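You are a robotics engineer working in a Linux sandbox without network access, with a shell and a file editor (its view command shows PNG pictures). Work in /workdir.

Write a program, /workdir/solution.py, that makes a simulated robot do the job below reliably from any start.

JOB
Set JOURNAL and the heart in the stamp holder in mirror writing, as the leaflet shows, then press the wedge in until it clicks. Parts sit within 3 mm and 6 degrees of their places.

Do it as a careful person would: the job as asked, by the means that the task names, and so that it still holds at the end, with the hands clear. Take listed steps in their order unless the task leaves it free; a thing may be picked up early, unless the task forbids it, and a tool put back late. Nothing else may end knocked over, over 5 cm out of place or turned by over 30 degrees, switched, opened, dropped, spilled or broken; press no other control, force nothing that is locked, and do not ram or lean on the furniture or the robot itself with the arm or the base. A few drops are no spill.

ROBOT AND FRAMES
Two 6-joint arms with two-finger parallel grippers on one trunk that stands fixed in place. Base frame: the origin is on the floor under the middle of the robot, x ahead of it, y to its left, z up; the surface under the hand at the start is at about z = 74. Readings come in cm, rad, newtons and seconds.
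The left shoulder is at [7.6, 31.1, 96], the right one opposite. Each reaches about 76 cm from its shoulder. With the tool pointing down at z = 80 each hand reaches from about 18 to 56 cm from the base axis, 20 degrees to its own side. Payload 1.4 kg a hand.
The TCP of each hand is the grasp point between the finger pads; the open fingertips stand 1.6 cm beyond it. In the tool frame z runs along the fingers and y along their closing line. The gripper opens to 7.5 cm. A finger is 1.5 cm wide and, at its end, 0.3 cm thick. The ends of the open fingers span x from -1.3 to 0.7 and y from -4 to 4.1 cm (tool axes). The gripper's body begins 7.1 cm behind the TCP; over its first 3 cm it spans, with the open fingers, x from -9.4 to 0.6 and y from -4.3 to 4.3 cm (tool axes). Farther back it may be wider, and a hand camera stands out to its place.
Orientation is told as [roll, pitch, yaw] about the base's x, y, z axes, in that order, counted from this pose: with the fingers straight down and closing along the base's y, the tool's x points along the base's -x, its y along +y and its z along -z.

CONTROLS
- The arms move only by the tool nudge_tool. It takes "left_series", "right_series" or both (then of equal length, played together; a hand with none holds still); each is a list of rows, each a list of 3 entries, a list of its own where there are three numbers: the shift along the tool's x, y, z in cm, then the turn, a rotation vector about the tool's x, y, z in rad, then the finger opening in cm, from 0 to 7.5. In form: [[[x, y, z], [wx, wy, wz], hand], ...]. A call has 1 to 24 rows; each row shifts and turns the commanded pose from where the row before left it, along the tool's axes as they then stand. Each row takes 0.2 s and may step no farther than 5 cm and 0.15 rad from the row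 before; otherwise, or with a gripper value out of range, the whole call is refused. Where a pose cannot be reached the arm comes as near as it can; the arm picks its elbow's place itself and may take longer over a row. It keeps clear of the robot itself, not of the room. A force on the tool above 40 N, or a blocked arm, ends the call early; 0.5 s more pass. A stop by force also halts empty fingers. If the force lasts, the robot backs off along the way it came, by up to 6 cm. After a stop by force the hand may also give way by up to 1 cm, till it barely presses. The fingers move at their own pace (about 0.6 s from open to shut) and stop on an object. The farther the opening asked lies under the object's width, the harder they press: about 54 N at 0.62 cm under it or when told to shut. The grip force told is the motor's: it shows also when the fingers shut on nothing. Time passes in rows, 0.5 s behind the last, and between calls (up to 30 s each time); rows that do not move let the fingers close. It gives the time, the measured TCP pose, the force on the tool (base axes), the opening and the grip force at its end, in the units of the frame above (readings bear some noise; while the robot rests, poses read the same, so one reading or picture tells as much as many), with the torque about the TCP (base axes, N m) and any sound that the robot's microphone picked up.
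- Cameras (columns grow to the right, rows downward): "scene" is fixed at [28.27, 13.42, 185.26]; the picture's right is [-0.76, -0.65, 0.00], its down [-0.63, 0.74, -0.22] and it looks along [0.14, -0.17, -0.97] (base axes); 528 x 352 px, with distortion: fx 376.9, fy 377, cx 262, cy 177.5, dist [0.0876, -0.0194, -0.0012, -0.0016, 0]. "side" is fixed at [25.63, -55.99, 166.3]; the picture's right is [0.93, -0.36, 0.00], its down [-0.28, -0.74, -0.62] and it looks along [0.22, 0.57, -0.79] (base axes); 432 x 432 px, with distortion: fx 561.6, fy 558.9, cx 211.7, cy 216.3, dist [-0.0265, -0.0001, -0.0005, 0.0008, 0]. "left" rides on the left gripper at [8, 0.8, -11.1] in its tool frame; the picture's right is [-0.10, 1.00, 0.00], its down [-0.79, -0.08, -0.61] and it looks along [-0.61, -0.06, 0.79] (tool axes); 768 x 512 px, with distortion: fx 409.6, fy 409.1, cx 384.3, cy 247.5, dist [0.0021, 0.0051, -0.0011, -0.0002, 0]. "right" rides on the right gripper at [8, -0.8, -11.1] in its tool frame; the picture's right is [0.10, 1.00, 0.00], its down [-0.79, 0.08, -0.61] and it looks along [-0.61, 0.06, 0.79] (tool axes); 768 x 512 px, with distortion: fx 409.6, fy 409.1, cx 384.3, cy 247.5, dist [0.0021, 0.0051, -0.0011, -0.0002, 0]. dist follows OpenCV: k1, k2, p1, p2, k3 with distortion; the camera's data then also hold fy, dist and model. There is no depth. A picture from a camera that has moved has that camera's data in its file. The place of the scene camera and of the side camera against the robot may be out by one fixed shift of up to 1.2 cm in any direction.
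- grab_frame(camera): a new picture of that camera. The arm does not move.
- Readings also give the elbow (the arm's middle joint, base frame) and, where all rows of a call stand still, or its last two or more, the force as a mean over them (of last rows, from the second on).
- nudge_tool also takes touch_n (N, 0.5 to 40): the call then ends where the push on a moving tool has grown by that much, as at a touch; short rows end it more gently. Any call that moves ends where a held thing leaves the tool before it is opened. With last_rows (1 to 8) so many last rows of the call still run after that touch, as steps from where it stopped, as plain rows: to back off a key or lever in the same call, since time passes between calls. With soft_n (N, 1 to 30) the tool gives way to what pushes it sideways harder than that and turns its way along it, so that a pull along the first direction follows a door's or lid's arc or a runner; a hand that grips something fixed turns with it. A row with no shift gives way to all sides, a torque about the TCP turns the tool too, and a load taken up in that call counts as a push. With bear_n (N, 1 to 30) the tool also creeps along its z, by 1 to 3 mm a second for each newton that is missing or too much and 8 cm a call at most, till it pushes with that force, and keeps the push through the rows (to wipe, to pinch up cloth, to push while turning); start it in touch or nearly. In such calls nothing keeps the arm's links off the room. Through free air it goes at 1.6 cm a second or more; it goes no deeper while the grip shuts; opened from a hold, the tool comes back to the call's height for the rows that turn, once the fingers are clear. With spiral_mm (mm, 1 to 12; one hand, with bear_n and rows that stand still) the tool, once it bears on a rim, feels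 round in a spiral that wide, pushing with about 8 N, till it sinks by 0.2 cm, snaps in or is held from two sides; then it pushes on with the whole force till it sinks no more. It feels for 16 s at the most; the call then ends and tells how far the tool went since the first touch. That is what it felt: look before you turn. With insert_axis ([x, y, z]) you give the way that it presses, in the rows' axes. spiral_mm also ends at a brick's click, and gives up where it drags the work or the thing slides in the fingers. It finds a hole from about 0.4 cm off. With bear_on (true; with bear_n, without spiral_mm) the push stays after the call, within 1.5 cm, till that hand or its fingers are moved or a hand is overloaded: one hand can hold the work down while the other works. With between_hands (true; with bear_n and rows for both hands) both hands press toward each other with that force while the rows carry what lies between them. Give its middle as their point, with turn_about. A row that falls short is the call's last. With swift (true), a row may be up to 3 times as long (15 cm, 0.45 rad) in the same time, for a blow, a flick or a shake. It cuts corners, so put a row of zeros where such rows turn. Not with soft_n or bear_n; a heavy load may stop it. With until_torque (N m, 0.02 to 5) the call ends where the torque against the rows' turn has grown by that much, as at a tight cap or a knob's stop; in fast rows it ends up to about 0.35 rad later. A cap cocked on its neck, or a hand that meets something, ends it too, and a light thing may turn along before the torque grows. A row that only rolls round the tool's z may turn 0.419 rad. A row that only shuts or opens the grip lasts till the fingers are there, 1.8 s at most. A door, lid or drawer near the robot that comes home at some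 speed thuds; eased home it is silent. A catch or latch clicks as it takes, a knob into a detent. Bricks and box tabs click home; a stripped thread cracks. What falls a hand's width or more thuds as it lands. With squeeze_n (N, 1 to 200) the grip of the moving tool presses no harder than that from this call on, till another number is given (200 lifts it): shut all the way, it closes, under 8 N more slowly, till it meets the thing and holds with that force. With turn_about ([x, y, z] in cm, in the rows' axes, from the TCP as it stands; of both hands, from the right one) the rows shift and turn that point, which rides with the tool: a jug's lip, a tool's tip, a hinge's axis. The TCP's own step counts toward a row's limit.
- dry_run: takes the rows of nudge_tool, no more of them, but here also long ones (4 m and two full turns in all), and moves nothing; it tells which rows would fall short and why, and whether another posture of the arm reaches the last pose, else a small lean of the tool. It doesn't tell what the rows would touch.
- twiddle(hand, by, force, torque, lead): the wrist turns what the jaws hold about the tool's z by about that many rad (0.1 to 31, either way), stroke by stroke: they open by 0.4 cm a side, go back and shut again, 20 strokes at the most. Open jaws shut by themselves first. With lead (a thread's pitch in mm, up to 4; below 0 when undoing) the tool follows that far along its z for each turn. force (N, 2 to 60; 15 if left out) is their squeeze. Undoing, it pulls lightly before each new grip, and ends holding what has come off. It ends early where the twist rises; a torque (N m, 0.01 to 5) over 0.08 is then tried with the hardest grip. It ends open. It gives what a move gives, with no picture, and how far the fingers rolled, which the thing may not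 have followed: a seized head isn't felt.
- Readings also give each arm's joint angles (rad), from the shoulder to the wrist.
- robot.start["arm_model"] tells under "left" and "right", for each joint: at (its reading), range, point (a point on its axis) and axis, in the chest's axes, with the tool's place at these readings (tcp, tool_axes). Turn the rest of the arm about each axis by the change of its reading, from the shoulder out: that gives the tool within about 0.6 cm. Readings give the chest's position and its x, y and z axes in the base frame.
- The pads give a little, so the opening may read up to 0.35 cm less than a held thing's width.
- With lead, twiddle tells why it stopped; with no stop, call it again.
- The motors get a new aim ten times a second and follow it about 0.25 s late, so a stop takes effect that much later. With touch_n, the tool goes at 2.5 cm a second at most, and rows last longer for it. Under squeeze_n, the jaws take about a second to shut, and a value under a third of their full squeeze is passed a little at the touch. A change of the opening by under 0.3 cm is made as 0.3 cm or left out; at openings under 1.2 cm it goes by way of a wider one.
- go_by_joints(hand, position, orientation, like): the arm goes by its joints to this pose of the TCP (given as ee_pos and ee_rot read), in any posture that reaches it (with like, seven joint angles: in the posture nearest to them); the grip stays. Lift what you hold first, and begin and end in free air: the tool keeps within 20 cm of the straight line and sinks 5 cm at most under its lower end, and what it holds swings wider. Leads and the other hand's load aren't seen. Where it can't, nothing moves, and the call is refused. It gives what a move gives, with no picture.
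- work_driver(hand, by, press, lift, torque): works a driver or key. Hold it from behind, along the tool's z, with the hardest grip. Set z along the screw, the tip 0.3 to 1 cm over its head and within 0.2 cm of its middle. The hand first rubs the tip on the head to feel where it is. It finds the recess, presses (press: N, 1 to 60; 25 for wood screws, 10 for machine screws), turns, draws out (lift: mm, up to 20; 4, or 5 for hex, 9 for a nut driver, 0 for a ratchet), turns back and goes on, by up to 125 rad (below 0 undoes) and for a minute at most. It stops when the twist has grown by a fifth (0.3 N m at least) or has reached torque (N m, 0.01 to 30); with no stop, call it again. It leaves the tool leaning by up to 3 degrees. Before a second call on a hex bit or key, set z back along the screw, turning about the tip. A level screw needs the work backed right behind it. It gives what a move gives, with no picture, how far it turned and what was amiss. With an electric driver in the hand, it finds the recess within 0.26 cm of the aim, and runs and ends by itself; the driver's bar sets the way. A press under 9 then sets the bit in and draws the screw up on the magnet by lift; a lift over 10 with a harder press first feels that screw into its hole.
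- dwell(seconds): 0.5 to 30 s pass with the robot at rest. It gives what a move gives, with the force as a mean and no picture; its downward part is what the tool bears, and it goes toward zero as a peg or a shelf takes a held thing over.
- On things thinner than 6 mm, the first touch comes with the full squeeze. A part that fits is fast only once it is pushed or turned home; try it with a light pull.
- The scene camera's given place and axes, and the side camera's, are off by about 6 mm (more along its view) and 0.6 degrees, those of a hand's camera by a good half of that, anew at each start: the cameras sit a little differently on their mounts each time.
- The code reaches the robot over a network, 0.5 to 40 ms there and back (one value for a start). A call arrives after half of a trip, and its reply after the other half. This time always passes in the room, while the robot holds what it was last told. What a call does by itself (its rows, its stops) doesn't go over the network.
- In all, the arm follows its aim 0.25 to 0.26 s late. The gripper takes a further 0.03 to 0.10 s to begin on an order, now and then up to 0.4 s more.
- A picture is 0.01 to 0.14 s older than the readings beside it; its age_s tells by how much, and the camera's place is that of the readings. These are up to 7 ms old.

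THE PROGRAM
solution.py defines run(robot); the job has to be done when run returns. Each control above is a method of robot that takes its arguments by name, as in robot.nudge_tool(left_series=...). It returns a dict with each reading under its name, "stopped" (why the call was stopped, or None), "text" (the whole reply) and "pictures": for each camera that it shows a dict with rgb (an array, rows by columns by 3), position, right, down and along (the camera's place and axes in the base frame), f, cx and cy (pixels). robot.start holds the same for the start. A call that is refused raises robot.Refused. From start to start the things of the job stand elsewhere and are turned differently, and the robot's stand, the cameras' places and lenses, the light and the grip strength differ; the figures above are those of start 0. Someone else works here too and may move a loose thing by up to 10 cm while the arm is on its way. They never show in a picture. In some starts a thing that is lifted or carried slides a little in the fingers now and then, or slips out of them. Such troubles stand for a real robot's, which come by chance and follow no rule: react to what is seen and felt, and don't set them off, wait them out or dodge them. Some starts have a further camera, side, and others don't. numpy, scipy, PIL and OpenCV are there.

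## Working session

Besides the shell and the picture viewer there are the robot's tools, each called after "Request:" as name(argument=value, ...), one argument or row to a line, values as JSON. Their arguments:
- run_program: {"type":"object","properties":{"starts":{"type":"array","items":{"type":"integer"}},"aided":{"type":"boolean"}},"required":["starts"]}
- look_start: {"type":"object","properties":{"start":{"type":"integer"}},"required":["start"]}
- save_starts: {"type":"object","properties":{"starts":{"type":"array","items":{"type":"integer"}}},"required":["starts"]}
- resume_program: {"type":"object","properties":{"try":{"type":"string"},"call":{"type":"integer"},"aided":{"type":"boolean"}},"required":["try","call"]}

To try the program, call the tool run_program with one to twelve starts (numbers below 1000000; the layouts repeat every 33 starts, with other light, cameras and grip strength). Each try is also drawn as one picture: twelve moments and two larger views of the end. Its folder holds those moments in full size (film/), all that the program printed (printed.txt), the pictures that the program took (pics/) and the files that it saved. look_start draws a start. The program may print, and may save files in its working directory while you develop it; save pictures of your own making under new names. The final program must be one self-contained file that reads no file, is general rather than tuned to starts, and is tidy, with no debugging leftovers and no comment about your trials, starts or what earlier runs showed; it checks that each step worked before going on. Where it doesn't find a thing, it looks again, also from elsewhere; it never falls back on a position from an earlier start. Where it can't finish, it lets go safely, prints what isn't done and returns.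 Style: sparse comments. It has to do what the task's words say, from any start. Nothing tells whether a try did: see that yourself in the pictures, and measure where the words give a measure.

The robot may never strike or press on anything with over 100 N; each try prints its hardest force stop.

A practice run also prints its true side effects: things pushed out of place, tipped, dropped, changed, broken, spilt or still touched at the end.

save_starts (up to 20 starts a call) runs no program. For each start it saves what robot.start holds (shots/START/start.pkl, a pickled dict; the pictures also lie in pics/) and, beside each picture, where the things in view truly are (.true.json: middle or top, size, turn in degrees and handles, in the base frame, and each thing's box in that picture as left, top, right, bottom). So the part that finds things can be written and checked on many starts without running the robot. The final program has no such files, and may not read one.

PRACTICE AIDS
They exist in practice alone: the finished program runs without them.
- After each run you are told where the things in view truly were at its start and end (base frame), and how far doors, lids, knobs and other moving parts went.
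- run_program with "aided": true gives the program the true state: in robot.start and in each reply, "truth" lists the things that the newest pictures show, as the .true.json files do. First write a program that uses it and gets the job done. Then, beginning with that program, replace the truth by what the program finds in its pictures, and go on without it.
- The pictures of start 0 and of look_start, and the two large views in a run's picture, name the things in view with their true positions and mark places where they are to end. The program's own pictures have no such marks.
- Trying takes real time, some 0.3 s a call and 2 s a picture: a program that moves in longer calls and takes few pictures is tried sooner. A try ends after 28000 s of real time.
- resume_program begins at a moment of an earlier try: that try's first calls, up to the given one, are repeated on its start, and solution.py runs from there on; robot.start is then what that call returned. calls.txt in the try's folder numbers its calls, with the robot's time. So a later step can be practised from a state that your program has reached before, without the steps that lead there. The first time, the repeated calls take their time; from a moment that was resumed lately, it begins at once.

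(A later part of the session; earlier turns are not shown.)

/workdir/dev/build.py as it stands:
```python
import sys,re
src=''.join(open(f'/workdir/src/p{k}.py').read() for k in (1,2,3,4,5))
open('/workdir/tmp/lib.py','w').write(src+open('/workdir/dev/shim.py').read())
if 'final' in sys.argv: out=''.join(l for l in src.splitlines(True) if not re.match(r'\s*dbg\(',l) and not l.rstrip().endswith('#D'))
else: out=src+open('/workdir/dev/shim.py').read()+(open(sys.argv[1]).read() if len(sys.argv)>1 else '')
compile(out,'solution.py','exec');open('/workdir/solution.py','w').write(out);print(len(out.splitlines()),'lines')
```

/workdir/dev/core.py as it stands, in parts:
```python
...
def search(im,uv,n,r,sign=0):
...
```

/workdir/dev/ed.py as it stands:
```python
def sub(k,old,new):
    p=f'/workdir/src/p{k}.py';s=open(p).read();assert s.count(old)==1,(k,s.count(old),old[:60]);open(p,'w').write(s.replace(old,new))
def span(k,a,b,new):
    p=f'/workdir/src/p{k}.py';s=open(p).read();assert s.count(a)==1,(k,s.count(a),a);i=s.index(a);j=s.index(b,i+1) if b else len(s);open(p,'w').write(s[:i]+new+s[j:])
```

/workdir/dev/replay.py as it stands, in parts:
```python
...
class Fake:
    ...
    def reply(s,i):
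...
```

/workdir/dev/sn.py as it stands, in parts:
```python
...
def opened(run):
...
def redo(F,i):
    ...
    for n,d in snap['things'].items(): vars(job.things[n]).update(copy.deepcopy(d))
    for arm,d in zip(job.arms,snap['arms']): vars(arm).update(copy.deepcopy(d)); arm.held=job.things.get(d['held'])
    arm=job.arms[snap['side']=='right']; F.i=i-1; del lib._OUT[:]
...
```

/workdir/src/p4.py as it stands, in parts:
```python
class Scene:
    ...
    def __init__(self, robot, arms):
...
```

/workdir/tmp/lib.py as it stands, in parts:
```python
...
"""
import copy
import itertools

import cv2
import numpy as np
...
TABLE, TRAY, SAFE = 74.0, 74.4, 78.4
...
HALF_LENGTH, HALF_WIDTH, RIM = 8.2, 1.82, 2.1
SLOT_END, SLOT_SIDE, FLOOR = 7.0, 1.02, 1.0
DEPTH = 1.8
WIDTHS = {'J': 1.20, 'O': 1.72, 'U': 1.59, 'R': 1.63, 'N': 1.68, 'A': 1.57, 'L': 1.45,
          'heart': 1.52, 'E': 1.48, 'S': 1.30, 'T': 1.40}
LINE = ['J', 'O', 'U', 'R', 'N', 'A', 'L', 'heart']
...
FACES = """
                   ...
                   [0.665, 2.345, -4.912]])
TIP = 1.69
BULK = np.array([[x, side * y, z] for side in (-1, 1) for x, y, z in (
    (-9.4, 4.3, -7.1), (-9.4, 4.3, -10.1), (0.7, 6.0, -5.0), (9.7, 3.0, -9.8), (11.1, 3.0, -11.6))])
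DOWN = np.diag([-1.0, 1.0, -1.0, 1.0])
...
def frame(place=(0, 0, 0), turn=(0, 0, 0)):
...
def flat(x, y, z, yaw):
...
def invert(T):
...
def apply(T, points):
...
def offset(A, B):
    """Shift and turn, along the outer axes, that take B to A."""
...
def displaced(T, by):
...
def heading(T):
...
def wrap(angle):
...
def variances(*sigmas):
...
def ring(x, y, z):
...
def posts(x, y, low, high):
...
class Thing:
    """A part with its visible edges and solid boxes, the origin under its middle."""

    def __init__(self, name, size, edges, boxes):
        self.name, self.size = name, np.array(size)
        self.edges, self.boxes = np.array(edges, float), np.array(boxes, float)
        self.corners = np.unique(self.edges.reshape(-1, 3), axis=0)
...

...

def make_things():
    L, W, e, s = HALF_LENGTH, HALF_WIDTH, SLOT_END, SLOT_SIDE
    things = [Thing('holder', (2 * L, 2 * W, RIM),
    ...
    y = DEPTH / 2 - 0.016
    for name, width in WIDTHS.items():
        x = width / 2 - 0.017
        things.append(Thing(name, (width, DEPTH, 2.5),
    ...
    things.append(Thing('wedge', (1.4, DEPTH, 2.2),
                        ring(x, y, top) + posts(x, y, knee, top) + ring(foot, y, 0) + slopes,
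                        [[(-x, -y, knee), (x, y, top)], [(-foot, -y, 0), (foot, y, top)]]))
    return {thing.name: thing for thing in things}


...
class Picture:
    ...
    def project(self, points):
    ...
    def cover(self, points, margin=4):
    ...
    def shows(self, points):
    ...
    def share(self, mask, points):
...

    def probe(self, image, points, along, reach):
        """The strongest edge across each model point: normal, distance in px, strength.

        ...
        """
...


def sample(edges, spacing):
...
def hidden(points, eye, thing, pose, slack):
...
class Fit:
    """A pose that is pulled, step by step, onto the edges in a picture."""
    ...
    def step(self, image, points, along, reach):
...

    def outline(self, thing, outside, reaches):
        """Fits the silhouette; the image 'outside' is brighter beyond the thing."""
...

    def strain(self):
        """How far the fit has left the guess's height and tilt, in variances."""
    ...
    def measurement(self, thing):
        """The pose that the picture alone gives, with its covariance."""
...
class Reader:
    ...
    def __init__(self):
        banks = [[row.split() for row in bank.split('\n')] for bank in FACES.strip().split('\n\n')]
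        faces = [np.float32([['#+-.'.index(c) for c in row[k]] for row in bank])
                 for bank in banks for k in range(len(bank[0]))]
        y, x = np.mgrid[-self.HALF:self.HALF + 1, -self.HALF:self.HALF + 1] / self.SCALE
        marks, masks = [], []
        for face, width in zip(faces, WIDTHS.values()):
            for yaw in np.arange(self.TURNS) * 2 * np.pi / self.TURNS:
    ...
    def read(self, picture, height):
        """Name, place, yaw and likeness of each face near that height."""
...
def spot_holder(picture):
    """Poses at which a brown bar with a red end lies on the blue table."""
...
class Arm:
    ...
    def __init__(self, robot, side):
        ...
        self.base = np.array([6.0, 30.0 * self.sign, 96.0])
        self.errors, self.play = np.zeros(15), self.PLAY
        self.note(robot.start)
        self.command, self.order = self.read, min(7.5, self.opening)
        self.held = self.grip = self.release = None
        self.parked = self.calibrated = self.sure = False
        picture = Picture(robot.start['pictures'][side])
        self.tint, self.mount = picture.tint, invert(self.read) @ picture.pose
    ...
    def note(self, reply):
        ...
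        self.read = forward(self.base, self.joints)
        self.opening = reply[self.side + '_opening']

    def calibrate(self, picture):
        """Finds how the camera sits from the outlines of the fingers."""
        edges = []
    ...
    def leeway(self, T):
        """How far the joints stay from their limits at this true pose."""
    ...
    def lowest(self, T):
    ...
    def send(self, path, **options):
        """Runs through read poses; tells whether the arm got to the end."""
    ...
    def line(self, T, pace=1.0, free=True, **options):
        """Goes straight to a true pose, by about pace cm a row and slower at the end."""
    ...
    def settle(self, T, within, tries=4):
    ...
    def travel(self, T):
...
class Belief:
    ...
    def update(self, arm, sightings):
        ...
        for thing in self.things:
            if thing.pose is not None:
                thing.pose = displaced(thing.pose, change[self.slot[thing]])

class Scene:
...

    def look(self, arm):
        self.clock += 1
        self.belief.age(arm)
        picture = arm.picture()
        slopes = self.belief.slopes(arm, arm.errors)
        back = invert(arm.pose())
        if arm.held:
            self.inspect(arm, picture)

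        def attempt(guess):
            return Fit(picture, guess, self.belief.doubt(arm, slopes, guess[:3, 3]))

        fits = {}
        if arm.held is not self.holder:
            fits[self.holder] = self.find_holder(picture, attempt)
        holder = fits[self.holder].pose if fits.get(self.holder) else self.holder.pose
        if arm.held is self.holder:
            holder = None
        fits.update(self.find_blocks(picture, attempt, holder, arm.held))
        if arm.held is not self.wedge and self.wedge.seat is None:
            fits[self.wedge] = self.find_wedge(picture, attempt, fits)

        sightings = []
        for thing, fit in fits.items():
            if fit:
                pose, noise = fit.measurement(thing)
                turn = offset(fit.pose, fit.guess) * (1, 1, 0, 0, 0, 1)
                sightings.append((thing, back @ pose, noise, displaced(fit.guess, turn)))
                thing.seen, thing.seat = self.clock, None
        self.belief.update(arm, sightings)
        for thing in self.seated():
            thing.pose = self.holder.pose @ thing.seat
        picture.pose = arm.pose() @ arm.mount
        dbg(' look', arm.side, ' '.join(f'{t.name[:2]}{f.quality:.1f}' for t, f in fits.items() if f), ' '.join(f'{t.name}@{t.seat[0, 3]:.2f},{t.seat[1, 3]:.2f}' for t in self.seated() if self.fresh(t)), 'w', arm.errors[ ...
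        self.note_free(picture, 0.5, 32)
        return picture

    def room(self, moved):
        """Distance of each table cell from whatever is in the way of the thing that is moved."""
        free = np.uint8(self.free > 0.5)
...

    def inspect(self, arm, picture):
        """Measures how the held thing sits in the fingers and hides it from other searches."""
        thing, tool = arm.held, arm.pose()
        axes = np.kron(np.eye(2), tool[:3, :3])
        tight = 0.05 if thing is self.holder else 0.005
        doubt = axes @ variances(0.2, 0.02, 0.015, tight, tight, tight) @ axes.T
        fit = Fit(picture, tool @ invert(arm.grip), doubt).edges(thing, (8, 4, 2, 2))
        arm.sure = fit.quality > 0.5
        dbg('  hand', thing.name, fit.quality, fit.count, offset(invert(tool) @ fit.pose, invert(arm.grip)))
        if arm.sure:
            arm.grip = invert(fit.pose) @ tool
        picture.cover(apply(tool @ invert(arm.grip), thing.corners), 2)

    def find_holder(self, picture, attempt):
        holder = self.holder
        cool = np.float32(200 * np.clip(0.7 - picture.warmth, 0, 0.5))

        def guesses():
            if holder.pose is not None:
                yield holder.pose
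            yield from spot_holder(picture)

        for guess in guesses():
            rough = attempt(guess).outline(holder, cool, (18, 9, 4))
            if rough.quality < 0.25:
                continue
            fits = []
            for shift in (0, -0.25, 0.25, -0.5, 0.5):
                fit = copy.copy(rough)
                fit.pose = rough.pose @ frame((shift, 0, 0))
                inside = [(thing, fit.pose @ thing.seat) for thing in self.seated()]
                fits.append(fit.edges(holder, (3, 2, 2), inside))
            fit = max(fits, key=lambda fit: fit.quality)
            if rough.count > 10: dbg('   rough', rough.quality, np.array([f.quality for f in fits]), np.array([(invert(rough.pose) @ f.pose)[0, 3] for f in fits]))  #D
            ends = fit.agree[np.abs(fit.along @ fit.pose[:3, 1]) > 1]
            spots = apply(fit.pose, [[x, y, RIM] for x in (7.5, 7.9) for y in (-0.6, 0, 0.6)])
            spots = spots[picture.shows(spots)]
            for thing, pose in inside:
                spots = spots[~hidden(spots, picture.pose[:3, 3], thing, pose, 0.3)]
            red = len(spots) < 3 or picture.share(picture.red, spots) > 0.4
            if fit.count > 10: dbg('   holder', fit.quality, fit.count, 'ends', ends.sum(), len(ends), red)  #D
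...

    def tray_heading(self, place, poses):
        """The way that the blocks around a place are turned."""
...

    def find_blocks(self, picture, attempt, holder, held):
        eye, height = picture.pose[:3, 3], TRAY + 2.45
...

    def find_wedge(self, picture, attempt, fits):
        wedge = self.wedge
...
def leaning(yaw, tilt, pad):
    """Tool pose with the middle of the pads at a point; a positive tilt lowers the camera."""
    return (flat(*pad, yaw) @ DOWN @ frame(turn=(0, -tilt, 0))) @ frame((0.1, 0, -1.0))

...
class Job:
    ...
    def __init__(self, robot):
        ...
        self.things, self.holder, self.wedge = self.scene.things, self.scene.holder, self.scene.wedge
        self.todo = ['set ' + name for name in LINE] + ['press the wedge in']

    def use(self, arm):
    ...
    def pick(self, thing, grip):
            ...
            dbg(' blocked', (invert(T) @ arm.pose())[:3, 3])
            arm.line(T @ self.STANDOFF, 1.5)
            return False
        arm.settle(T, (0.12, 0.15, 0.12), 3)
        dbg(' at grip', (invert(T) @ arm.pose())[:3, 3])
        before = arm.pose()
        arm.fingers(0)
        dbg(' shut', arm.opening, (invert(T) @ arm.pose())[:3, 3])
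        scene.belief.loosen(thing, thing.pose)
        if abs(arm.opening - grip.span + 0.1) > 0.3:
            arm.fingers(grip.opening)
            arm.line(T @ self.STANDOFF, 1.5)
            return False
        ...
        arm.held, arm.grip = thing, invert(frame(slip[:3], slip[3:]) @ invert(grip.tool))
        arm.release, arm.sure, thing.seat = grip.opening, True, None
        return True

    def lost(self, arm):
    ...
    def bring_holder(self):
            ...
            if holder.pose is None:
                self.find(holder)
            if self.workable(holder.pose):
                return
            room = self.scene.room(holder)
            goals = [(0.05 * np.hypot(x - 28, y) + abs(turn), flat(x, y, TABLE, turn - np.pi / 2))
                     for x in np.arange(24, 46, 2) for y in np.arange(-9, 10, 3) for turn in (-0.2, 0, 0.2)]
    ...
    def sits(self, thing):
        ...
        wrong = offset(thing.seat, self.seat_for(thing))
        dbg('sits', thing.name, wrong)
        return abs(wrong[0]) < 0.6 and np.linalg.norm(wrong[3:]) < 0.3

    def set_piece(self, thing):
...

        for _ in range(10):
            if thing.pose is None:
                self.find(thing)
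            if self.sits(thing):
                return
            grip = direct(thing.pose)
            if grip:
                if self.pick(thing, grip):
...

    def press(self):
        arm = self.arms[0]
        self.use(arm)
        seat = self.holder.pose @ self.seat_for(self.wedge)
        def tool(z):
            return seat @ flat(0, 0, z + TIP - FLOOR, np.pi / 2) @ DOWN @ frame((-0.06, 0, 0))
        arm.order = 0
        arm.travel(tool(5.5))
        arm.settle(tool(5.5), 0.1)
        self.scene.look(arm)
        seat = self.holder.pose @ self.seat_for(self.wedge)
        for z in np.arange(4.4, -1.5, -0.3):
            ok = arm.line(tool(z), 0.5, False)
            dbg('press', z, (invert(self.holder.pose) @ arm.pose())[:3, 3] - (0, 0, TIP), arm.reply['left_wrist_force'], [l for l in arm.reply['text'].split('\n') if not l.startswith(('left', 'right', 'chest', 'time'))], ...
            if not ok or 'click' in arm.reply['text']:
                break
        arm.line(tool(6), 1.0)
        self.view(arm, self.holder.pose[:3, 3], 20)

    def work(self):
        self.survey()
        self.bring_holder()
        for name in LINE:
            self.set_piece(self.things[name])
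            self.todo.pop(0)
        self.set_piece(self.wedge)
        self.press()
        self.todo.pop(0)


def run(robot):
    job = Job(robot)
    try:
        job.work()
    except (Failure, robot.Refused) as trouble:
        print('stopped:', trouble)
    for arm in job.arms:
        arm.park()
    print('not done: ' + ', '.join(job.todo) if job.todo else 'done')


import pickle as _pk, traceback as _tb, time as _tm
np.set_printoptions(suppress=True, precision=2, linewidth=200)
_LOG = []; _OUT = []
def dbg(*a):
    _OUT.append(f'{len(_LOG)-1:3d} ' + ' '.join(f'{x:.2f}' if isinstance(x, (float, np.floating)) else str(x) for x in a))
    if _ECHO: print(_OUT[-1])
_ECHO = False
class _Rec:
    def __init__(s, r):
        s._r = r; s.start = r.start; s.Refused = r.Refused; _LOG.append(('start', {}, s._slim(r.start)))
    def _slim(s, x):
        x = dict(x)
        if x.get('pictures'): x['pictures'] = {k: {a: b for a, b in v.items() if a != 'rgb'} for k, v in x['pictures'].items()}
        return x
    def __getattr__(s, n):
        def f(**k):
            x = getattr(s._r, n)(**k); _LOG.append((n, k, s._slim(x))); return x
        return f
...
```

View /workdir/tmp/a.png

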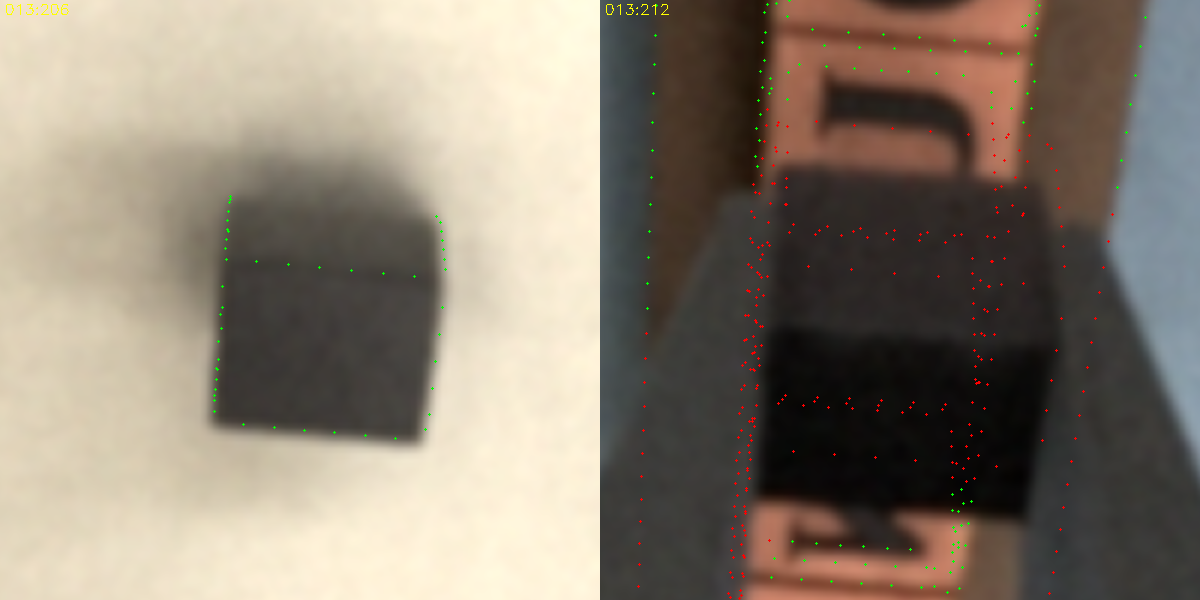

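```bash
cd /workdir; cat > tmp/e.py <<'EOF'
import sys; sys.path.insert(0,'dev')
from ed import *
sub(2,"""                        ring(x, y, top) + posts(x, y, knee, top) + ring(foot, y, 0) + slopes,
""","""                        ring(x, y, top) + posts(x, y, knee, top) + ring(x, y, knee)[::2]
                        + ring(foot, y, 0) + slopes,
""")
span(2,"    def outline(self, thing, outside, reaches):","    def strain(self):",'''    def visible(self, points, others):
        shown = self.picture.shows(points)
        for other, pose in others:
            shown &= ~hidden(points, self.picture.pose[:3, 3], other, pose, 0.08)
        return shown

    def outline(self, thing, outside, reaches, others=()):
        """Fits the silhouette; the image 'outside' is brighter beyond the thing."""
        for reach in reaches:
            corners = apply(self.pose, thing.corners)
            hull = cv2.convexHull(self.picture.project(corners).astype(np.float32),
                                  returnPoints=False).ravel()
            edges = np.stack([corners[hull], corners[np.roll(hull, -1)]], axis=1)
            points, along = sample(edges, 0.2 + thing.size[0] / 60)
            shown = self.visible(points, others)
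            self.step(outside, points[shown], along[shown], reach)
        return self

    def edges(self, thing, reaches, others=()):
        eye = self.picture.pose[:3, 3]
        for reach in reaches:
            points, along = sample(apply(self.pose, thing.edges), 0.2 + thing.size[0] / 130)
            shown = self.visible(points, others) & ~hidden(points, eye, thing, self.pose, -0.02)
            self.step(self.picture.rgb, points[shown], along[shown], reach)
        return self

    def moved(self, pose):
        fit = copy.copy(self)
        fit.pose = pose
        return fit

''')
sub(1,"TIP = 1.69\n","TIP, PAD = 1.69, np.array([-0.1, 0, 1.0])\n")
sub(5,"@ frame((0.1, 0, -1.0))","@ frame(-PAD)")
span(4,"    def inspect(self, arm, picture):","    def tray_heading",'''    def inspect(self, arm, picture):
        """Measures how the held thing sits in the fingers and hides it from other searches."""
        thing, tool = arm.held, arm.pose()
        believed, axis = tool @ invert(arm.grip), tool[:3, 1]
        # Just gripped, it may sit anywhere along the jaws; once lifted, it can only sink or swing.
        slide = np.r_[(0, 0, -1) if arm.carries else np.cross(axis, (0, 0, 1)), 0, 0, 0]
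        swing = np.r_[np.cross(axis, believed[:3, 3] - apply(tool, PAD)), axis]
        tight = 0.03 if thing is self.holder else 0.004
        doubt = (0.3 ** 2 * np.outer(slide, slide) + 0.08 ** 2 * np.outer(swing, swing)
                 + variances(0.03, 0.03, 0.03, tight, tight, tight))
        fit = Fit(picture, believed, doubt).edges(thing, (4, 2, 2))
        if fit.quality < 0.7:
            shifts = np.arange(-1, 6) * 0.22 if arm.carries else np.arange(-3, 4) * 0.15
            best = max((fit.moved(displaced(believed, shift * slide + turn * swing)).edges(thing, (4, 2, 2))
                        for shift in shifts for turn in (0, -0.15, 0.15)), key=lambda fit: fit.quality)
            dbg('  search', fit.quality, best.quality, offset(invert(tool) @ best.pose, invert(arm.grip)))
            fit = best if best.quality > fit.quality + 0.15 else fit
        dbg('  hand', thing.name, fit.quality, fit.count, offset(invert(tool) @ fit.pose, invert(arm.grip)))
        if fit.quality > 0.5:
            arm.grip = invert(fit.pose) @ tool
        arm.carries = True
        picture.cover(apply(tool @ invert(arm.grip), thing.corners), 2)

    def find_holder(self, picture, attempt):
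        holder = self.holder
        cool = np.float32(200 * np.clip(0.7 - picture.warmth, 0, 0.5))

        def guesses():
            if holder.pose is not None:
                yield holder.pose
            yield from spot_holder(picture)

        def inside(pose):
            return [(thing, pose @ thing.seat) for thing in self.seated()]

        for guess in guesses():
            fit = attempt(guess)
            for reach in (18, 9, 4):
                fit.outline(holder, cool, (reach,), inside(fit.pose))
            if fit.quality < 0.25:
                continue
            for shifts in ([(0, y, 0) for y in (0, -0.3, 0.3)], [(x, 0, 0) for x in (0, -0.25, 0.25, -0.5, 0.5)]):
                poses = [fit.pose @ frame(shift) for shift in shifts]
                fit = max((fit.moved(pose).edges(holder, (3, 2, 2), inside(pose)) for pose in poses),
                          key=lambda fit: fit.quality)
            ends = fit.agree[np.abs(fit.along @ fit.pose[:3, 1]) > 1]
            spots = apply(fit.pose, [[x, y, RIM] for x in (7.5, 7.9) for y in (-0.6, 0, 0.6)])
            spots = spots[fit.visible(spots, inside(fit.pose))]
            red = len(spots) < 3 or picture.share(picture.red, spots) > 0.4
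            if fit.count > 10: dbg('   holder', fit.quality, fit.count, 'ends', ends.sum(), len(ends), red)  #D
            if fit.quality > 0.5 and fit.count > 35 and red and (len(ends) < 8 or ends.mean() > 0.5):
                return fit
        return None

''')
span(4,"    def look(self, arm):","    def room(self, moved):",'''    def look(self, arm):
        self.clock += 1
        self.belief.age(arm)
        picture = arm.picture()
        slopes = self.belief.slopes(arm, arm.errors)
        if arm.held:
            self.inspect(arm, picture)

        def attempt(guess):
            return Fit(picture, guess, self.belief.doubt(arm, slopes, guess[:3, 3]))

        def learn(fits):
            sightings = []
            for thing, fit in fits.items():
                if fit:
                    pose, noise = fit.measurement(thing)
                    turn = offset(fit.pose, fit.guess) * (1, 1, 0, 0, 0, 1)
                    sightings.append((thing, invert(arm.pose()) @ pose, noise, displaced(fit.guess, turn)))
                    thing.seen, thing.seat = self.clock, None
            self.belief.update(arm, sightings)
            picture.pose = arm.pose() @ arm.mount
            self.note.update(fits)  #D

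        self.note = {}  #D
        if arm.held is not self.holder:
            learn({self.holder: self.find_holder(picture, attempt)})
        fits = self.find_blocks(picture, attempt, arm)
        if self.wedge.seat is not None and self.fresh(self.holder):
            self.check_wedge(picture)
        if arm.held is not self.wedge and self.wedge.seat is None:
            fits[self.wedge] = self.find_wedge(picture, attempt)
        learn(fits)
        for thing in self.seated():
            thing.pose = self.holder.pose @ thing.seat
        dbg(' look', arm.side, ' '.join(f'{t.name[:2]}{f.quality:.1f}' for t, f in self.note.items() if f), ' '.join(f'{t.name}@{t.seat[0, 3]:.2f},{t.seat[1, 3]:.2f}' for t in self.seated() if self.fresh(t)), 'w', arm.errors[9:12])
        self.note_free(picture, 0.5, 32)
        return picture

''')
sub(4,"            if thing.pose is not None:\n                cells","            if thing.pose is not None and thing.seat is None:\n                cells")
span(4,"    def find_blocks(self","    def find_wedge",'''    def find_blocks(self, picture, attempt, arm):
        """Fits of the blocks that stand loose; those in the holder get their seats."""
        holder, eye, height = self.holder, picture.pose[:3, 3], TRAY + 2.45
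        located = self.fresh(holder) and self.belief.vagueness(holder, arm) < 0.25
        faces = self.reader.read(picture, height)
        plain = [flat(*place, 0, yaw) for name, place, yaw, _ in faces if name not in 'ONS']
        fits = {}
        for name, place, yaw, _ in faces:
            thing, ray = self.things[name], np.append(place, height) - eye
            if thing is arm.held or (thing.seat is not None and not located):
                continue
            if name in 'ONS':
                known = thing.pose is not None and thing.pose[2, 2] > 0.9
                usual = heading(thing.pose) if known else self.tray_heading(place, plain)
                if usual is None:
                    continue
                yaw += np.pi * (abs(wrap(yaw - usual)) > np.pi / 2)
            if located:
                origin, way = apply(invert(holder.pose), eye), ray @ holder.pose[:3, :3]
                x, y, _ = origin + way * (FLOOR + 2.45 - origin[2]) / way[2]
                if abs(x) < SLOT_END and abs(y) < HALF_WIDTH:
                    thing.seat, thing.seen = flat(x, y, FLOOR, yaw - heading(holder.pose)), self.clock
                    continue
            foot = self.support(picture, place)
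            place = (eye + ray * (foot + 2.45 - eye[2]) / ray[2])[:2]
            fit = attempt(flat(*place, foot, yaw)).edges(thing, (3, 2, 2))
            if fit.quality > 0.5 and fit.count > 25:
                fits[thing] = fit
        return fits

    def check_wedge(self, picture):
        """Looks whether the wedge's grey top is where it was set."""
        top = [[x, y, 2.3] for x in (-0.35, 0, 0.35) for y in (-0.5, 0, 0.5)]
        top = apply(self.holder.pose @ self.wedge.seat, top)
        if picture.shows(top).sum() > 5:
            dbg('   wedge top', picture.share((picture.warmth < 0.55) & (picture.light < -0.3), top))
            if picture.share((picture.warmth < 0.55) & (picture.light < -0.3), top) > 0.5:
                self.wedge.seen = self.clock
            else:
                self.wedge.seat = None

''')
sub(4,"def find_wedge(self, picture, attempt, fits):","def find_wedge(self, picture, attempt):")
sub(3,"self.parked = self.calibrated = self.sure = False","self.parked = self.calibrated = self.carries = self.clicked = False")
sub(3,"""        self.errors, self.play = np.zeros(15), self.PLAY
        self.note(robot.start)
        self.command, self.order = self.read, min(7.5, self.opening)
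        self.held = self.grip = self.release = None
        self.parked = self.calibrated = self.carries = self.clicked = False
""","""        self.errors, self.play = np.zeros(15), self.PLAY
        self.held = self.grip = self.release = None
        self.parked = self.calibrated = self.carries = self.clicked = False
        self.note(robot.start)
        self.command, self.order = self.read, min(7.5, self.opening)
""")
sub(3,"""        self.opening = reply[self.side + '_opening']
""","""        self.opening = reply[self.side + '_opening']
        self.clicked |= bool(re.search('heard:.*(snap|click)', reply['text']))
        if 'heard' in reply['text']: dbg('HEARD', re.findall('heard.*', reply['text']))  #D
""")
sub(1,"import itertools\n","import itertools\nimport re\n")
sub(5,"""        arm.release, arm.sure, thing.seat = grip.opening, True, None
        return True
""","""        arm.release, arm.carries, thing.seat = grip.opening, False, None
        scene.look(arm)
        return True
""")
sub(5,"""        arm.line(T @ self.STANDOFF, 1.5)
        scene.look(arm)

    def press""","""        arm.line(T @ self.STANDOFF, 1.5)
        scene.look(arm)
        if not scene.fresh(thing):
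            self.find(thing)

    def press""")
span(5,"    def press(self):","    def work(self):",'''    def press(self):
        """Presses on the wedge with shut fingers until it clicks."""
        scene, holder = self.scene, self.holder
        seat = self.seat_for(self.wedge)

        def tool(yaw, height):
            return holder.pose @ flat(seat[0, 3] - 0.1, 0, height + TIP, yaw) @ DOWN @ frame((-0.06, 0, 0))

        arm, yaw = max(itertools.product(self.arms, (np.pi / 2, -np.pi / 2)),
                       key=lambda way: min(way[0].leeway(tool(way[1], 3)), 0.3) + 0.01 * way[0].sign)
        self.use(arm)
        arm.order, arm.clicked = 0, False
        scene.belief.loosen(holder, holder.pose)
        arm.travel(tool(yaw, 6.0))
        scene.look(arm)
        if not scene.fresh(holder) or scene.belief.vagueness(holder, arm) > 0.3:
            self.find(holder)
            return False
        if self.wedge.seat is None or arm.leeway(tool(yaw, 3)) < 0:
            return False
        arm.line(tool(yaw, 4.1), 0.6)
        arm.settle(tool(yaw, 4.1), (0.15, 0.08, 0.2))
        arm.line(tool(yaw, 3.3), 0.3, False)
        for force in (14, 22, 30):
            if not arm.clicked:
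                arm.send([arm.command] * 10, bear_n=force, bear_on=True)
                dbg('  press', force, apply(invert(holder.pose) @ arm.pose(), (0.06, 0, TIP)), arm.reply[arm.side + '_wrist_force'], arm.clicked)
        for _ in range(10):
            if arm.clicked or not arm.send([arm.command @ frame((0, 0, 0.15))] * 2):
                break
        for _ in range(4):
            if arm.lowest(arm.pose()) < SAFE:
                arm.send([arm.command @ frame((0, 0, -2.0 * k)) for k in (1, 2)])
        dbg('  up', apply(invert(holder.pose) @ arm.pose(), (0.06, 0, TIP)), (invert(arm.read) @ arm.command)[:3, 3])
        arm.command = arm.read
        return arm.clicked

''')
span(5,"    def work(self):",None,'''    def work(self):
        self.survey()
        for _ in range(4):
            for name in LINE + ['wedge']:
                self.set_piece(self.things[name])
            if self.press():
                self.locked = True
                break
        self.view(self.nearer(self.holder.pose[:3, 3]), self.holder.pose[:3, 3], 20)

    def undone(self):
        steps = [f'set the {name}' for name in LINE + ['wedge'] if not self.sits(self.things[name])]
        return steps + ['press the wedge in'] * (not self.locked)

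    def set_aside(self, arm):
        """Puts what the hand holds on a free part of the table."""
        thing = arm.held
        for poses in self.resting_places(thing, arm.pose()[:3, 3]):
            pose = max(poses, key=lambda pose: arm.leeway(pose @ arm.grip), default=None)
            if pose is not None and arm.leeway(pose @ arm.grip) > 0.05:
                return self.put(arm, pose)

    def withdraw(self):
        for arm in self.arms:
            if arm.held:
                with contextlib.suppress(Failure):
                    self.set_aside(arm)
            arm.park()


def run(robot):
    job = Job(robot)
    try:
        job.work()
    except (Failure, robot.Refused) as trouble:
        print('stopped:', trouble)
    job.withdraw()
    print('not done: ' + ', '.join(job.undone()) if job.undone() else 'done')
''')
sub(1,"import copy\n","import contextlib\nimport copy\n")
sub(5,"        self.todo = ['set ' + name for name in LINE] + ['press the wedge in']\n","        self.locked = False\n")
sub(5,"""        for _ in range(10):
            if thing.pose is None:
                self.find(thing)
            if self.sits(thing):
                return
""","""        for _ in range(10):
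            if thing.pose is None:
                self.find(thing)
            if self.sits(thing):
                return
            self.bring_holder()
""")
sub(5,"""                self.find(holder)
                continue
            front""","""                self.find(holder)
                continue
            if min(arm.leeway(tool(home, z)) for z in (FLOOR, RIM + 2)) < 0:
                return self.set_aside(arm)
            front""")
sub(5,"        dbg('sits', thing.name, wrong)\n","")
EOF
python tmp/e.py; python dev/build.py; sed -i "s/vars(arm).update(copy.deepcopy(d))/arm.carries=True; vars(arm).update(copy.deepcopy(d))/" dev/sn.py; python - <<'EOF'
import sys; sys.path[:0]=['/workdir/dev']
from sn import *
import time
F=opened('013')
for i in sorted(F.snap):
    if i>175:
        t=time.time(); redo(F,i); print('\n'.join(str(i)+l[3:] for l in lib._OUT),'%.1f'%(time.time()-t))
EOF
```

```text
1559 lines
181    holder 0.73 244 ends 38 39 True
181  look left ho0.7 J@6.46,0.02 O@5.01,0.05 U@3.36,0.01 R@1.71,0.05 N@0.06,0.01 A@-1.74,0.11 L@-3.25,0.07 w [-0.  0. -0.] 0.3
184    holder 0.57 101 ends 27 27 True
184  look right ho0.6 he0.8 S0.8 J@6.44,0.04 O@4.91,-0.01 U@3.25,-0.07 w [-0.03  0.   -0.06] 0.2
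189   hand heart 0.72 40 [ 0.37 -0.04 -0.25  0.    0.16 -0.  ]
189    holder 0.85 125 ends 41 42 True
189  look right ho0.8 J@6.45,0.05 w [-0.    0.    0.02] 0.2
193   hand heart 0.72 36 [ 0.06  0.02 -0.02  0.    0.02  0.  ]
193    holder 0.81 67 ends 0 0 True
193  look right ho0.8 N@0.01,0.03 A@-1.77,0.06 w [ 0.   -0.01  0.02] 0.2
204    holder 0.82 114 ends 21 23 True
204  look right ho0.8 A@-1.67,0.08 L@-3.19,0.01 heart@-4.78,0.07 w [-0.   -0.   -0.01] 0.2
206    holder 1.00 32 ends 17 17 True
206  look right T0.7 we0.9  w [-0.06  0.02 -0.03] 0.2
212   search 0.47 0.69 [ 0.25 -0.07  1.2  -0.    0.11  0.  ]
212   hand wedge 0.69 55 [ 0.25 -0.07  1.2  -0.    0.11  0.  ]
212    holder 0.86 95 ends 29 30 True
212  look right ho0.9 J@6.39,0.04 w [-0.    0.    0.01] 0.2
215   search 0.49 0.63 [ 0.25 -0.02 -0.6  -0.    0.11  0.  ]
215   hand wedge 0.49 47 [-0.08  0.02  0.34  0.   -0.05  0.  ]
215    holder 0.71 78 ends 5 5 True
215  look right ho0.7 A@-1.78,0.06 L@-3.28,0.05 w [-0.02 -0.02  0.  ] 0.2
221   search 0.17 0.44 [ 0.24  0.01  1.2  -0.    0.1   0.  ]
221   hand wedge 0.44 59 [ 0.24  0.01  1.2  -0.    0.1   0.  ]
221    holder 0.90 103 ends 29 29 True
221  look right ho0.9 J@6.43,0.02 O@4.92,0.01 w [0.   0.   0.01] 0.2
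224   search 0.46 0.53 [0.21 0.09 1.16 0.   0.08 0.  ]
224   hand wedge 0.46 46 [-0.17  0.03  0.25  0.   -0.09  0.  ]
224    holder 0.62 80 ends 0 0 True
224  look right ho0.6 A@-1.85,0.06 L@-3.42,-0.01 w [ 0.   -0.05  0.02] 0.2
231   search 0.35 0.73 [ 0.29 -0.06  1.18 -0.    0.13  0.  ]
231   hand wedge 0.73 56 [ 0.29 -0.06  1.18 -0.    0.13  0.  ]
231    holder 0.81 108 ends 30 30 True
231  look right ho0.8 J@6.36,0.04 w [-0. -0. -0.] 0.2
234   search 0.56 0.56 [-0.2   0.02 -0.02 -0.   -0.1   0.  ]
234   hand wedge 0.56 41 [-0.2   0.02 -0.02 -0.   -0.1   0.  ]
234    holder 0.65 83 ends 0 0 True
234  look right ho0.7 A@-1.84,0.09 L@-3.34,0.02 w [-0.   -0.06  0.  ] 0.2
243    holder 0.87 67 ends 11 11 True
243    wedge top 1.00
243  look right ho0.9 E0.7 A@-1.61,0.05 L@-3.13,0.06 heart@-4.65,-0.01 wedge@-6.18,0.00 w [ 0.02 -0.03 -0.01] 0.2
246    holder 0.83 216 ends 21 22 True
246    wedge top 1.00
246  look left ho0.8 J@6.43,-0.03 O@4.99,0.03 U@3.28,0.02 R@1.71,0.01 N@0.07,0.07 A@-1.58,0.06 L@-3.09,0.05 heart@-4.59,0.04 wedge@-6.18,0.00 w [ 0.    0.01 -0.02] 0.3
269    holder 0.82 228 ends 22 28 True
269    wedge top 1.00
269  look left ho0.8 J@6.43,0.04 O@4.91,0.03 U@3.26,0.02 R@1.60,0.08 N@-0.05,0.07 A@-1.71,0.06 L@-3.22,0.05 wedge@-6.18,0.00 w [-0.   -0.    0.02] 0.2
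```

```bash
cd /workdir; sed -i 's/np.arange(-1, 6) \* 0.22 if arm.carries/np.arange(1, 5) * 0.17 if arm.carries/' src/p4.py; python dev/build.py; python - <<'EOF'
import sys; sys.path[:0]=['/workdir/dev']
from sn import *
F=opened('013')
for i in (168,189,212,215,221,224,231,234):
    for a in F.snap[i]['arms']: a['carries']=False
    if i>212:
        for a,b in zip(F.snap[i]['arms'],F.snap[212]['arms']): a['grip']=b['grip']
    redo(F,i); print('\n'.join(str(i)+l[3:] for l in lib._OUT if 'hand' in l or 'search' in l))
EOF
```

```text
1559 lines
168   search 0.63 0.73 [ 0.05 -0.01  0.09  0.    0.19 -0.  ]
168   hand L 0.63 27 [ 0.02 -0.01  0.    0.    0.01 -0.  ]
189   search 0.60 0.74 [-0.18 -0.05 -0.01  0.    0.02  0.  ]
189   hand heart 0.60 40 [ 0.2  -0.04 -0.02  0.    0.06 -0.  ]
212   search 0.34 0.67 [-0.29 -0.01 -0.04 -0.    0.06 -0.  ]
212   hand wedge 0.67 36 [-0.29 -0.01 -0.04 -0.    0.06 -0.  ]
215   search 0.46 0.69 [-0.28 -0.03 -0.03 -0.    0.06  0.  ]
215   hand wedge 0.69 36 [-0.28 -0.03 -0.03 -0.    0.06  0.  ]
221   search 0.17 0.58 [-0.3   0.   -0.02 -0.    0.06  0.  ]
221   hand wedge 0.58 36 [-0.3   0.   -0.02 -0.    0.06  0.  ]
224   search 0.46 0.78 [-0.29  0.01 -0.02 -0.    0.06  0.  ]
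224   hand wedge 0.78 36 [-0.29  0.01 -0.02 -0.    0.06  0.  ]
231   search 0.30 0.69 [-0.29 -0.01 -0.04 -0.    0.06  0.  ]
231   hand wedge 0.69 36 [-0.29 -0.01 -0.04 -0.    0.06  0.  ]
234   search 0.54 0.55 [-0.22  0.02  0.01 -0.   -0.1   0.  ]
234   hand wedge 0.54 41 [-0.22  0.02  0.01 -0.   -0.1   0.  ]
```

```bash
cd /workdir; cat > tmp/e.py <<'EOF'
import sys; sys.path.insert(0,'dev')
from ed import *
sub(2,"""    def __init__(self, name, size, edges, boxes):
        self.name, self.size = name, np.array(size)
""","""    def __init__(self, name, size, edges, boxes, spots=None, shades=None):
        self.name, self.size = name, np.array(size)
        self.spots, self.shades = spots, shades
""")
sub(2,"def make_things():\n",'''def read_faces():
    banks = [[row.split() for row in bank.split('\\n')] for bank in FACES.strip().split('\\n\\n')]
    return [np.float32([['#+-.'.index(c) for c in row[k]] for row in bank])
            for bank in banks for k in range(len(bank[0]))]


def make_things():
''')
span(2,"    for name, width in WIDTHS.items():\n        x = width","    return {thing.name",'''    spots = np.array([[0.08 * (column - 8.5), 0.08 * (7.5 - row), FACE]
                      for row in range(16) for column in range(18)])
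    for (name, width), face in zip(WIDTHS.items(), read_faces()):
        x = width / 2 - 0.017
        on = np.abs(spots[:, 0]) < x - 0.08
        things.append(Thing(name, (width, DEPTH, 2.5),
                            ring(x, y, 0) + posts(x, y, 0, 2.25) + ring(x - 0.02, y - 0.02, 2.37),
                            [[(-x, -y, 0), (x, y, 2.25)]], spots[on], face.ravel()[on]))
    x, y, foot, knee, top = 0.675, 0.872, 0.37, 0.66, 2.17
    slopes = [((i * foot, j * y, 0), (i * x, j * y, knee)) for i in (-1, 1) for j in (-1, 1)]
    spots = np.array([[i / 15, j / 6, top] for i in range(-15, 16) for j in range(-7, 8)])
    things.append(Thing('wedge', (1.4, DEPTH, 2.2),
                        ring(x, y, top) + posts(x, y, knee, top) + ring(x, y, knee)[::2]
                        + ring(foot, y, 0) + slopes,
                        [[(-x, -y, knee), (x, y, top)], [(-foot, -y, 0), (foot, y, top)]],
                        spots, np.float32((np.abs(spots[:, :2]) > (x, y)).any(1))))
''')
span(2,"        banks = [[row.split() for row in bank.split('\\n')] for bank in FACES.strip().split('\\n\\n')]\n        faces","        y, x = np.mgrid","")
sub(2,"for face, width in zip(faces, WIDTHS.values()):","for face, width in zip(read_faces(), WIDTHS.values()):")
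sub(1,"DEPTH = 1.8\n","DEPTH, FACE = 1.8, 2.45\n")
sub(2,"    def probe(self, image",'''    def likeness(self, thing, pose):
        """How well the thing's top at this pose agrees with the picture."""
        points = apply(pose, thing.spots)
        shown = self.shows(points)
        if shown.mean() < 0.4 or thing.shades[shown].std() < 0.1:
            return 0.0
        at = np.float32(self.project(points[shown]))[None]
        seen = cv2.remap(self.light, at, None, cv2.INTER_LINEAR)[0]
        return float(np.nan_to_num(np.corrcoef(seen, thing.shades[shown])[0, 1]))

    def probe(self, image''')
span(4,"        believed, axis = tool","        arm.carries = True",'''        pose, axis = tool @ invert(arm.grip), tool[:3, 1]
        # Just gripped, it may sit anywhere along the jaws; once lifted, it can only sink or swing.
        slide = np.array([0, 0, -1]) if arm.carries else np.cross(axis, (0, 0, 1))
        doubt = variances(0.2, 0.2, 0.1, 0.04, 0.04, 0.02)
        if thing is not self.holder and pose[2, 2] > 0.7:
            shifts = np.arange(-0.2 if arm.carries else -0.8, 0.8, 0.03)
            scores = [max(picture.likeness(thing, displaced(pose, shift * slide + aside * axis))
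                          for aside in (-0.05, 0, 0.05)) for shift in shifts]
            dbg('  like', max(scores), shifts[np.argmax(scores)], scores[np.abs(shifts).argmin()])
            if max(scores) > 0.55:
                pose = displaced(pose, shifts[np.argmax(scores)] * slide)
            swing = np.r_[np.cross(axis, -thing.size[2] * pose[:3, 2]), axis]
            doubt = 0.06 ** 2 * np.outer(swing, swing) + variances(0.03, 0.03, 0.01, 0.004, 0.004, 0.004)
            fit = Fit(picture, pose, doubt)
            fits = [fit.moved(displaced(pose, turn * swing)).edges(thing, (3, 2, 2)) for turn in (0, -0.1, 0.1)]
            fit = max(fits, key=lambda fit: fit.quality + 0.12 * (fit is fits[0]))
        else:
            fit = Fit(picture, pose, doubt).edges(thing, (6, 3, 2))
        dbg('  hand', thing.name, fit.quality, fit.count, offset(invert(tool) @ fit.pose, invert(arm.grip)))
        arm.grip = invert(fit.pose if fit.quality > 0.55 else pose) @ tool
''')
s=open('src/p4.py').read().replace('2.45','FACE'); open('src/p4.py','w').write(s)
EOF
python tmp/e.py; python dev/build.py; python - <<'EOF'
import sys; sys.path[:0]=['/workdir/dev']
from sn import *
F=opened('013'); g=None;last=None
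for i in sorted(F.snap):
    S=F.snap[i]; a=S['arms'][S['side']=='right']
    if a['held']:
        a['carries']=a['held']==last
        if a['carries']: a['grip']=g
        arm,_=redo(F,i); g=arm.grip; print(i,' '.join(l[3:] for l in lib._OUT if 'hand' in l or 'like' in l))
    last=a['held']
EOF
```

```text
1581 lines
26    hand holder 0.49 278 [-0.18  0.    0.08  0.   -0.    0.  ]
39    like 0.89 0.16 0.40    hand J 0.65 23 [-0.12  0.    0.    0.    0.02 -0.  ]
42    like 0.90 0.01 0.90    hand J 0.78 23 [-0.01  0.    0.01  0.   -0.01 -0.  ]
62    like 0.90 0.22 -0.02    hand O 0.69 29 [-0.2   0.    0.   -0.    0.01  0.  ]
66    like 0.91 -0.02 0.90    hand O 0.79 29 [ 0.01 -0.01 -0.02 -0.    0.    0.  ]
87    like 0.89 0.10 0.61    hand U 0.83 36 [-0.04 -0.01 -0.   -0.    0.02  0.  ]
90    like 0.88 -0.02 0.87    hand U 0.64 36 [ 0.   -0.01 -0.02  0.   -0.    0.  ]
107    like 0.91 0.19 0.38    hand R 0.76 34 [-0.14 -0.05  0.    0.    0.01 -0.  ]
110    like 0.90 -0.02 0.88    hand R 0.86 36 [ 0.03  0.03 -0.02  0.    0.01  0.  ]
128    like 0.90 0.16 0.35    hand N 0.82 28 [-0.13  0.01 -0.   -0.    0.01  0.  ]
132    like 0.90 0.01 0.90    hand N 0.86 28 [-0.   -0.    0.01 -0.    0.    0.  ]
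147    like 0.90 0.22 0.32    hand A 0.88 25 [-0.17  0.01 -0.    0.    0.03  0.  ]
150    like 0.90 0.01 0.90    hand A 0.84 25 [-0.   -0.01  0.01 -0.    0.    0.  ]
168    like 0.92 0.19 0.43    hand L 0.65 23 [-0.11 -0.    0.    0.    0.04 -0.  ]
171    like 0.93 0.01 0.93    hand L 0.74 23 [-0.07  0.    0.01  0.   -0.03 -0.  ]
189    like 0.95 0.25 0.50    hand heart 0.74 34 [-0.19 -0.05 -0.    0.    0.02  0.  ]
193    like 0.93 0.01 0.93    hand heart 0.72 36 [0.02 0.02 0.01 0.   0.01 0.  ]
212    like 0.84 0.40 0.08    hand wedge 0.67 36 [-0.31 -0.01 -0.01 -0.    0.06 -0.  ]
215    like 0.81 0.07 0.79    hand wedge 0.69 35 [-0.03 -0.02  0.06 -0.    0.01  0.  ]
221    like 0.86 0.01 0.86    hand wedge 0.58 36 [-0.01  0.03  0.01 -0.   -0.    0.  ]
224    like 0.82 0.07 0.80    hand wedge 0.76 37 [-0.04  0.02  0.06  0.    0.    0.  ]
231    like 0.88 0.01 0.88    hand wedge 0.68 37 [-0.   -0.    0.01 -0.   -0.    0.  ]
234    like 0.82 0.07 0.81    hand wedge 0.50 38 [ 0.11 -0.    0.06 -0.    0.06  0.  ]
```

```bash
cd /workdir; cat > tmp/e.py <<'EOF'
import sys; sys.path.insert(0,'dev')
from ed import *
sub(5,"""        before = arm.pose()
        arm.fingers(0)
""","""        before = arm.pose()
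        if thing is not self.holder:  #D
            pic = arm.picture(); sh = np.arange(-0.8, 0.8, 0.03)  #D
            sc = [max(pic.likeness(thing, displaced(thing.pose, s * np.cross(before[:3, 1], (0, 0, 1)) + a * before[:3, 1])) for a in (-0.2, -0.1, 0, 0.1, 0.2)) for s in sh]  #D
            dbg('  open', max(sc), sh[np.argmax(sc)])  #D
        arm.fingers(0)
""")
EOF
python tmp/e.py; python dev/build.py
```

```text
1585 lines
```

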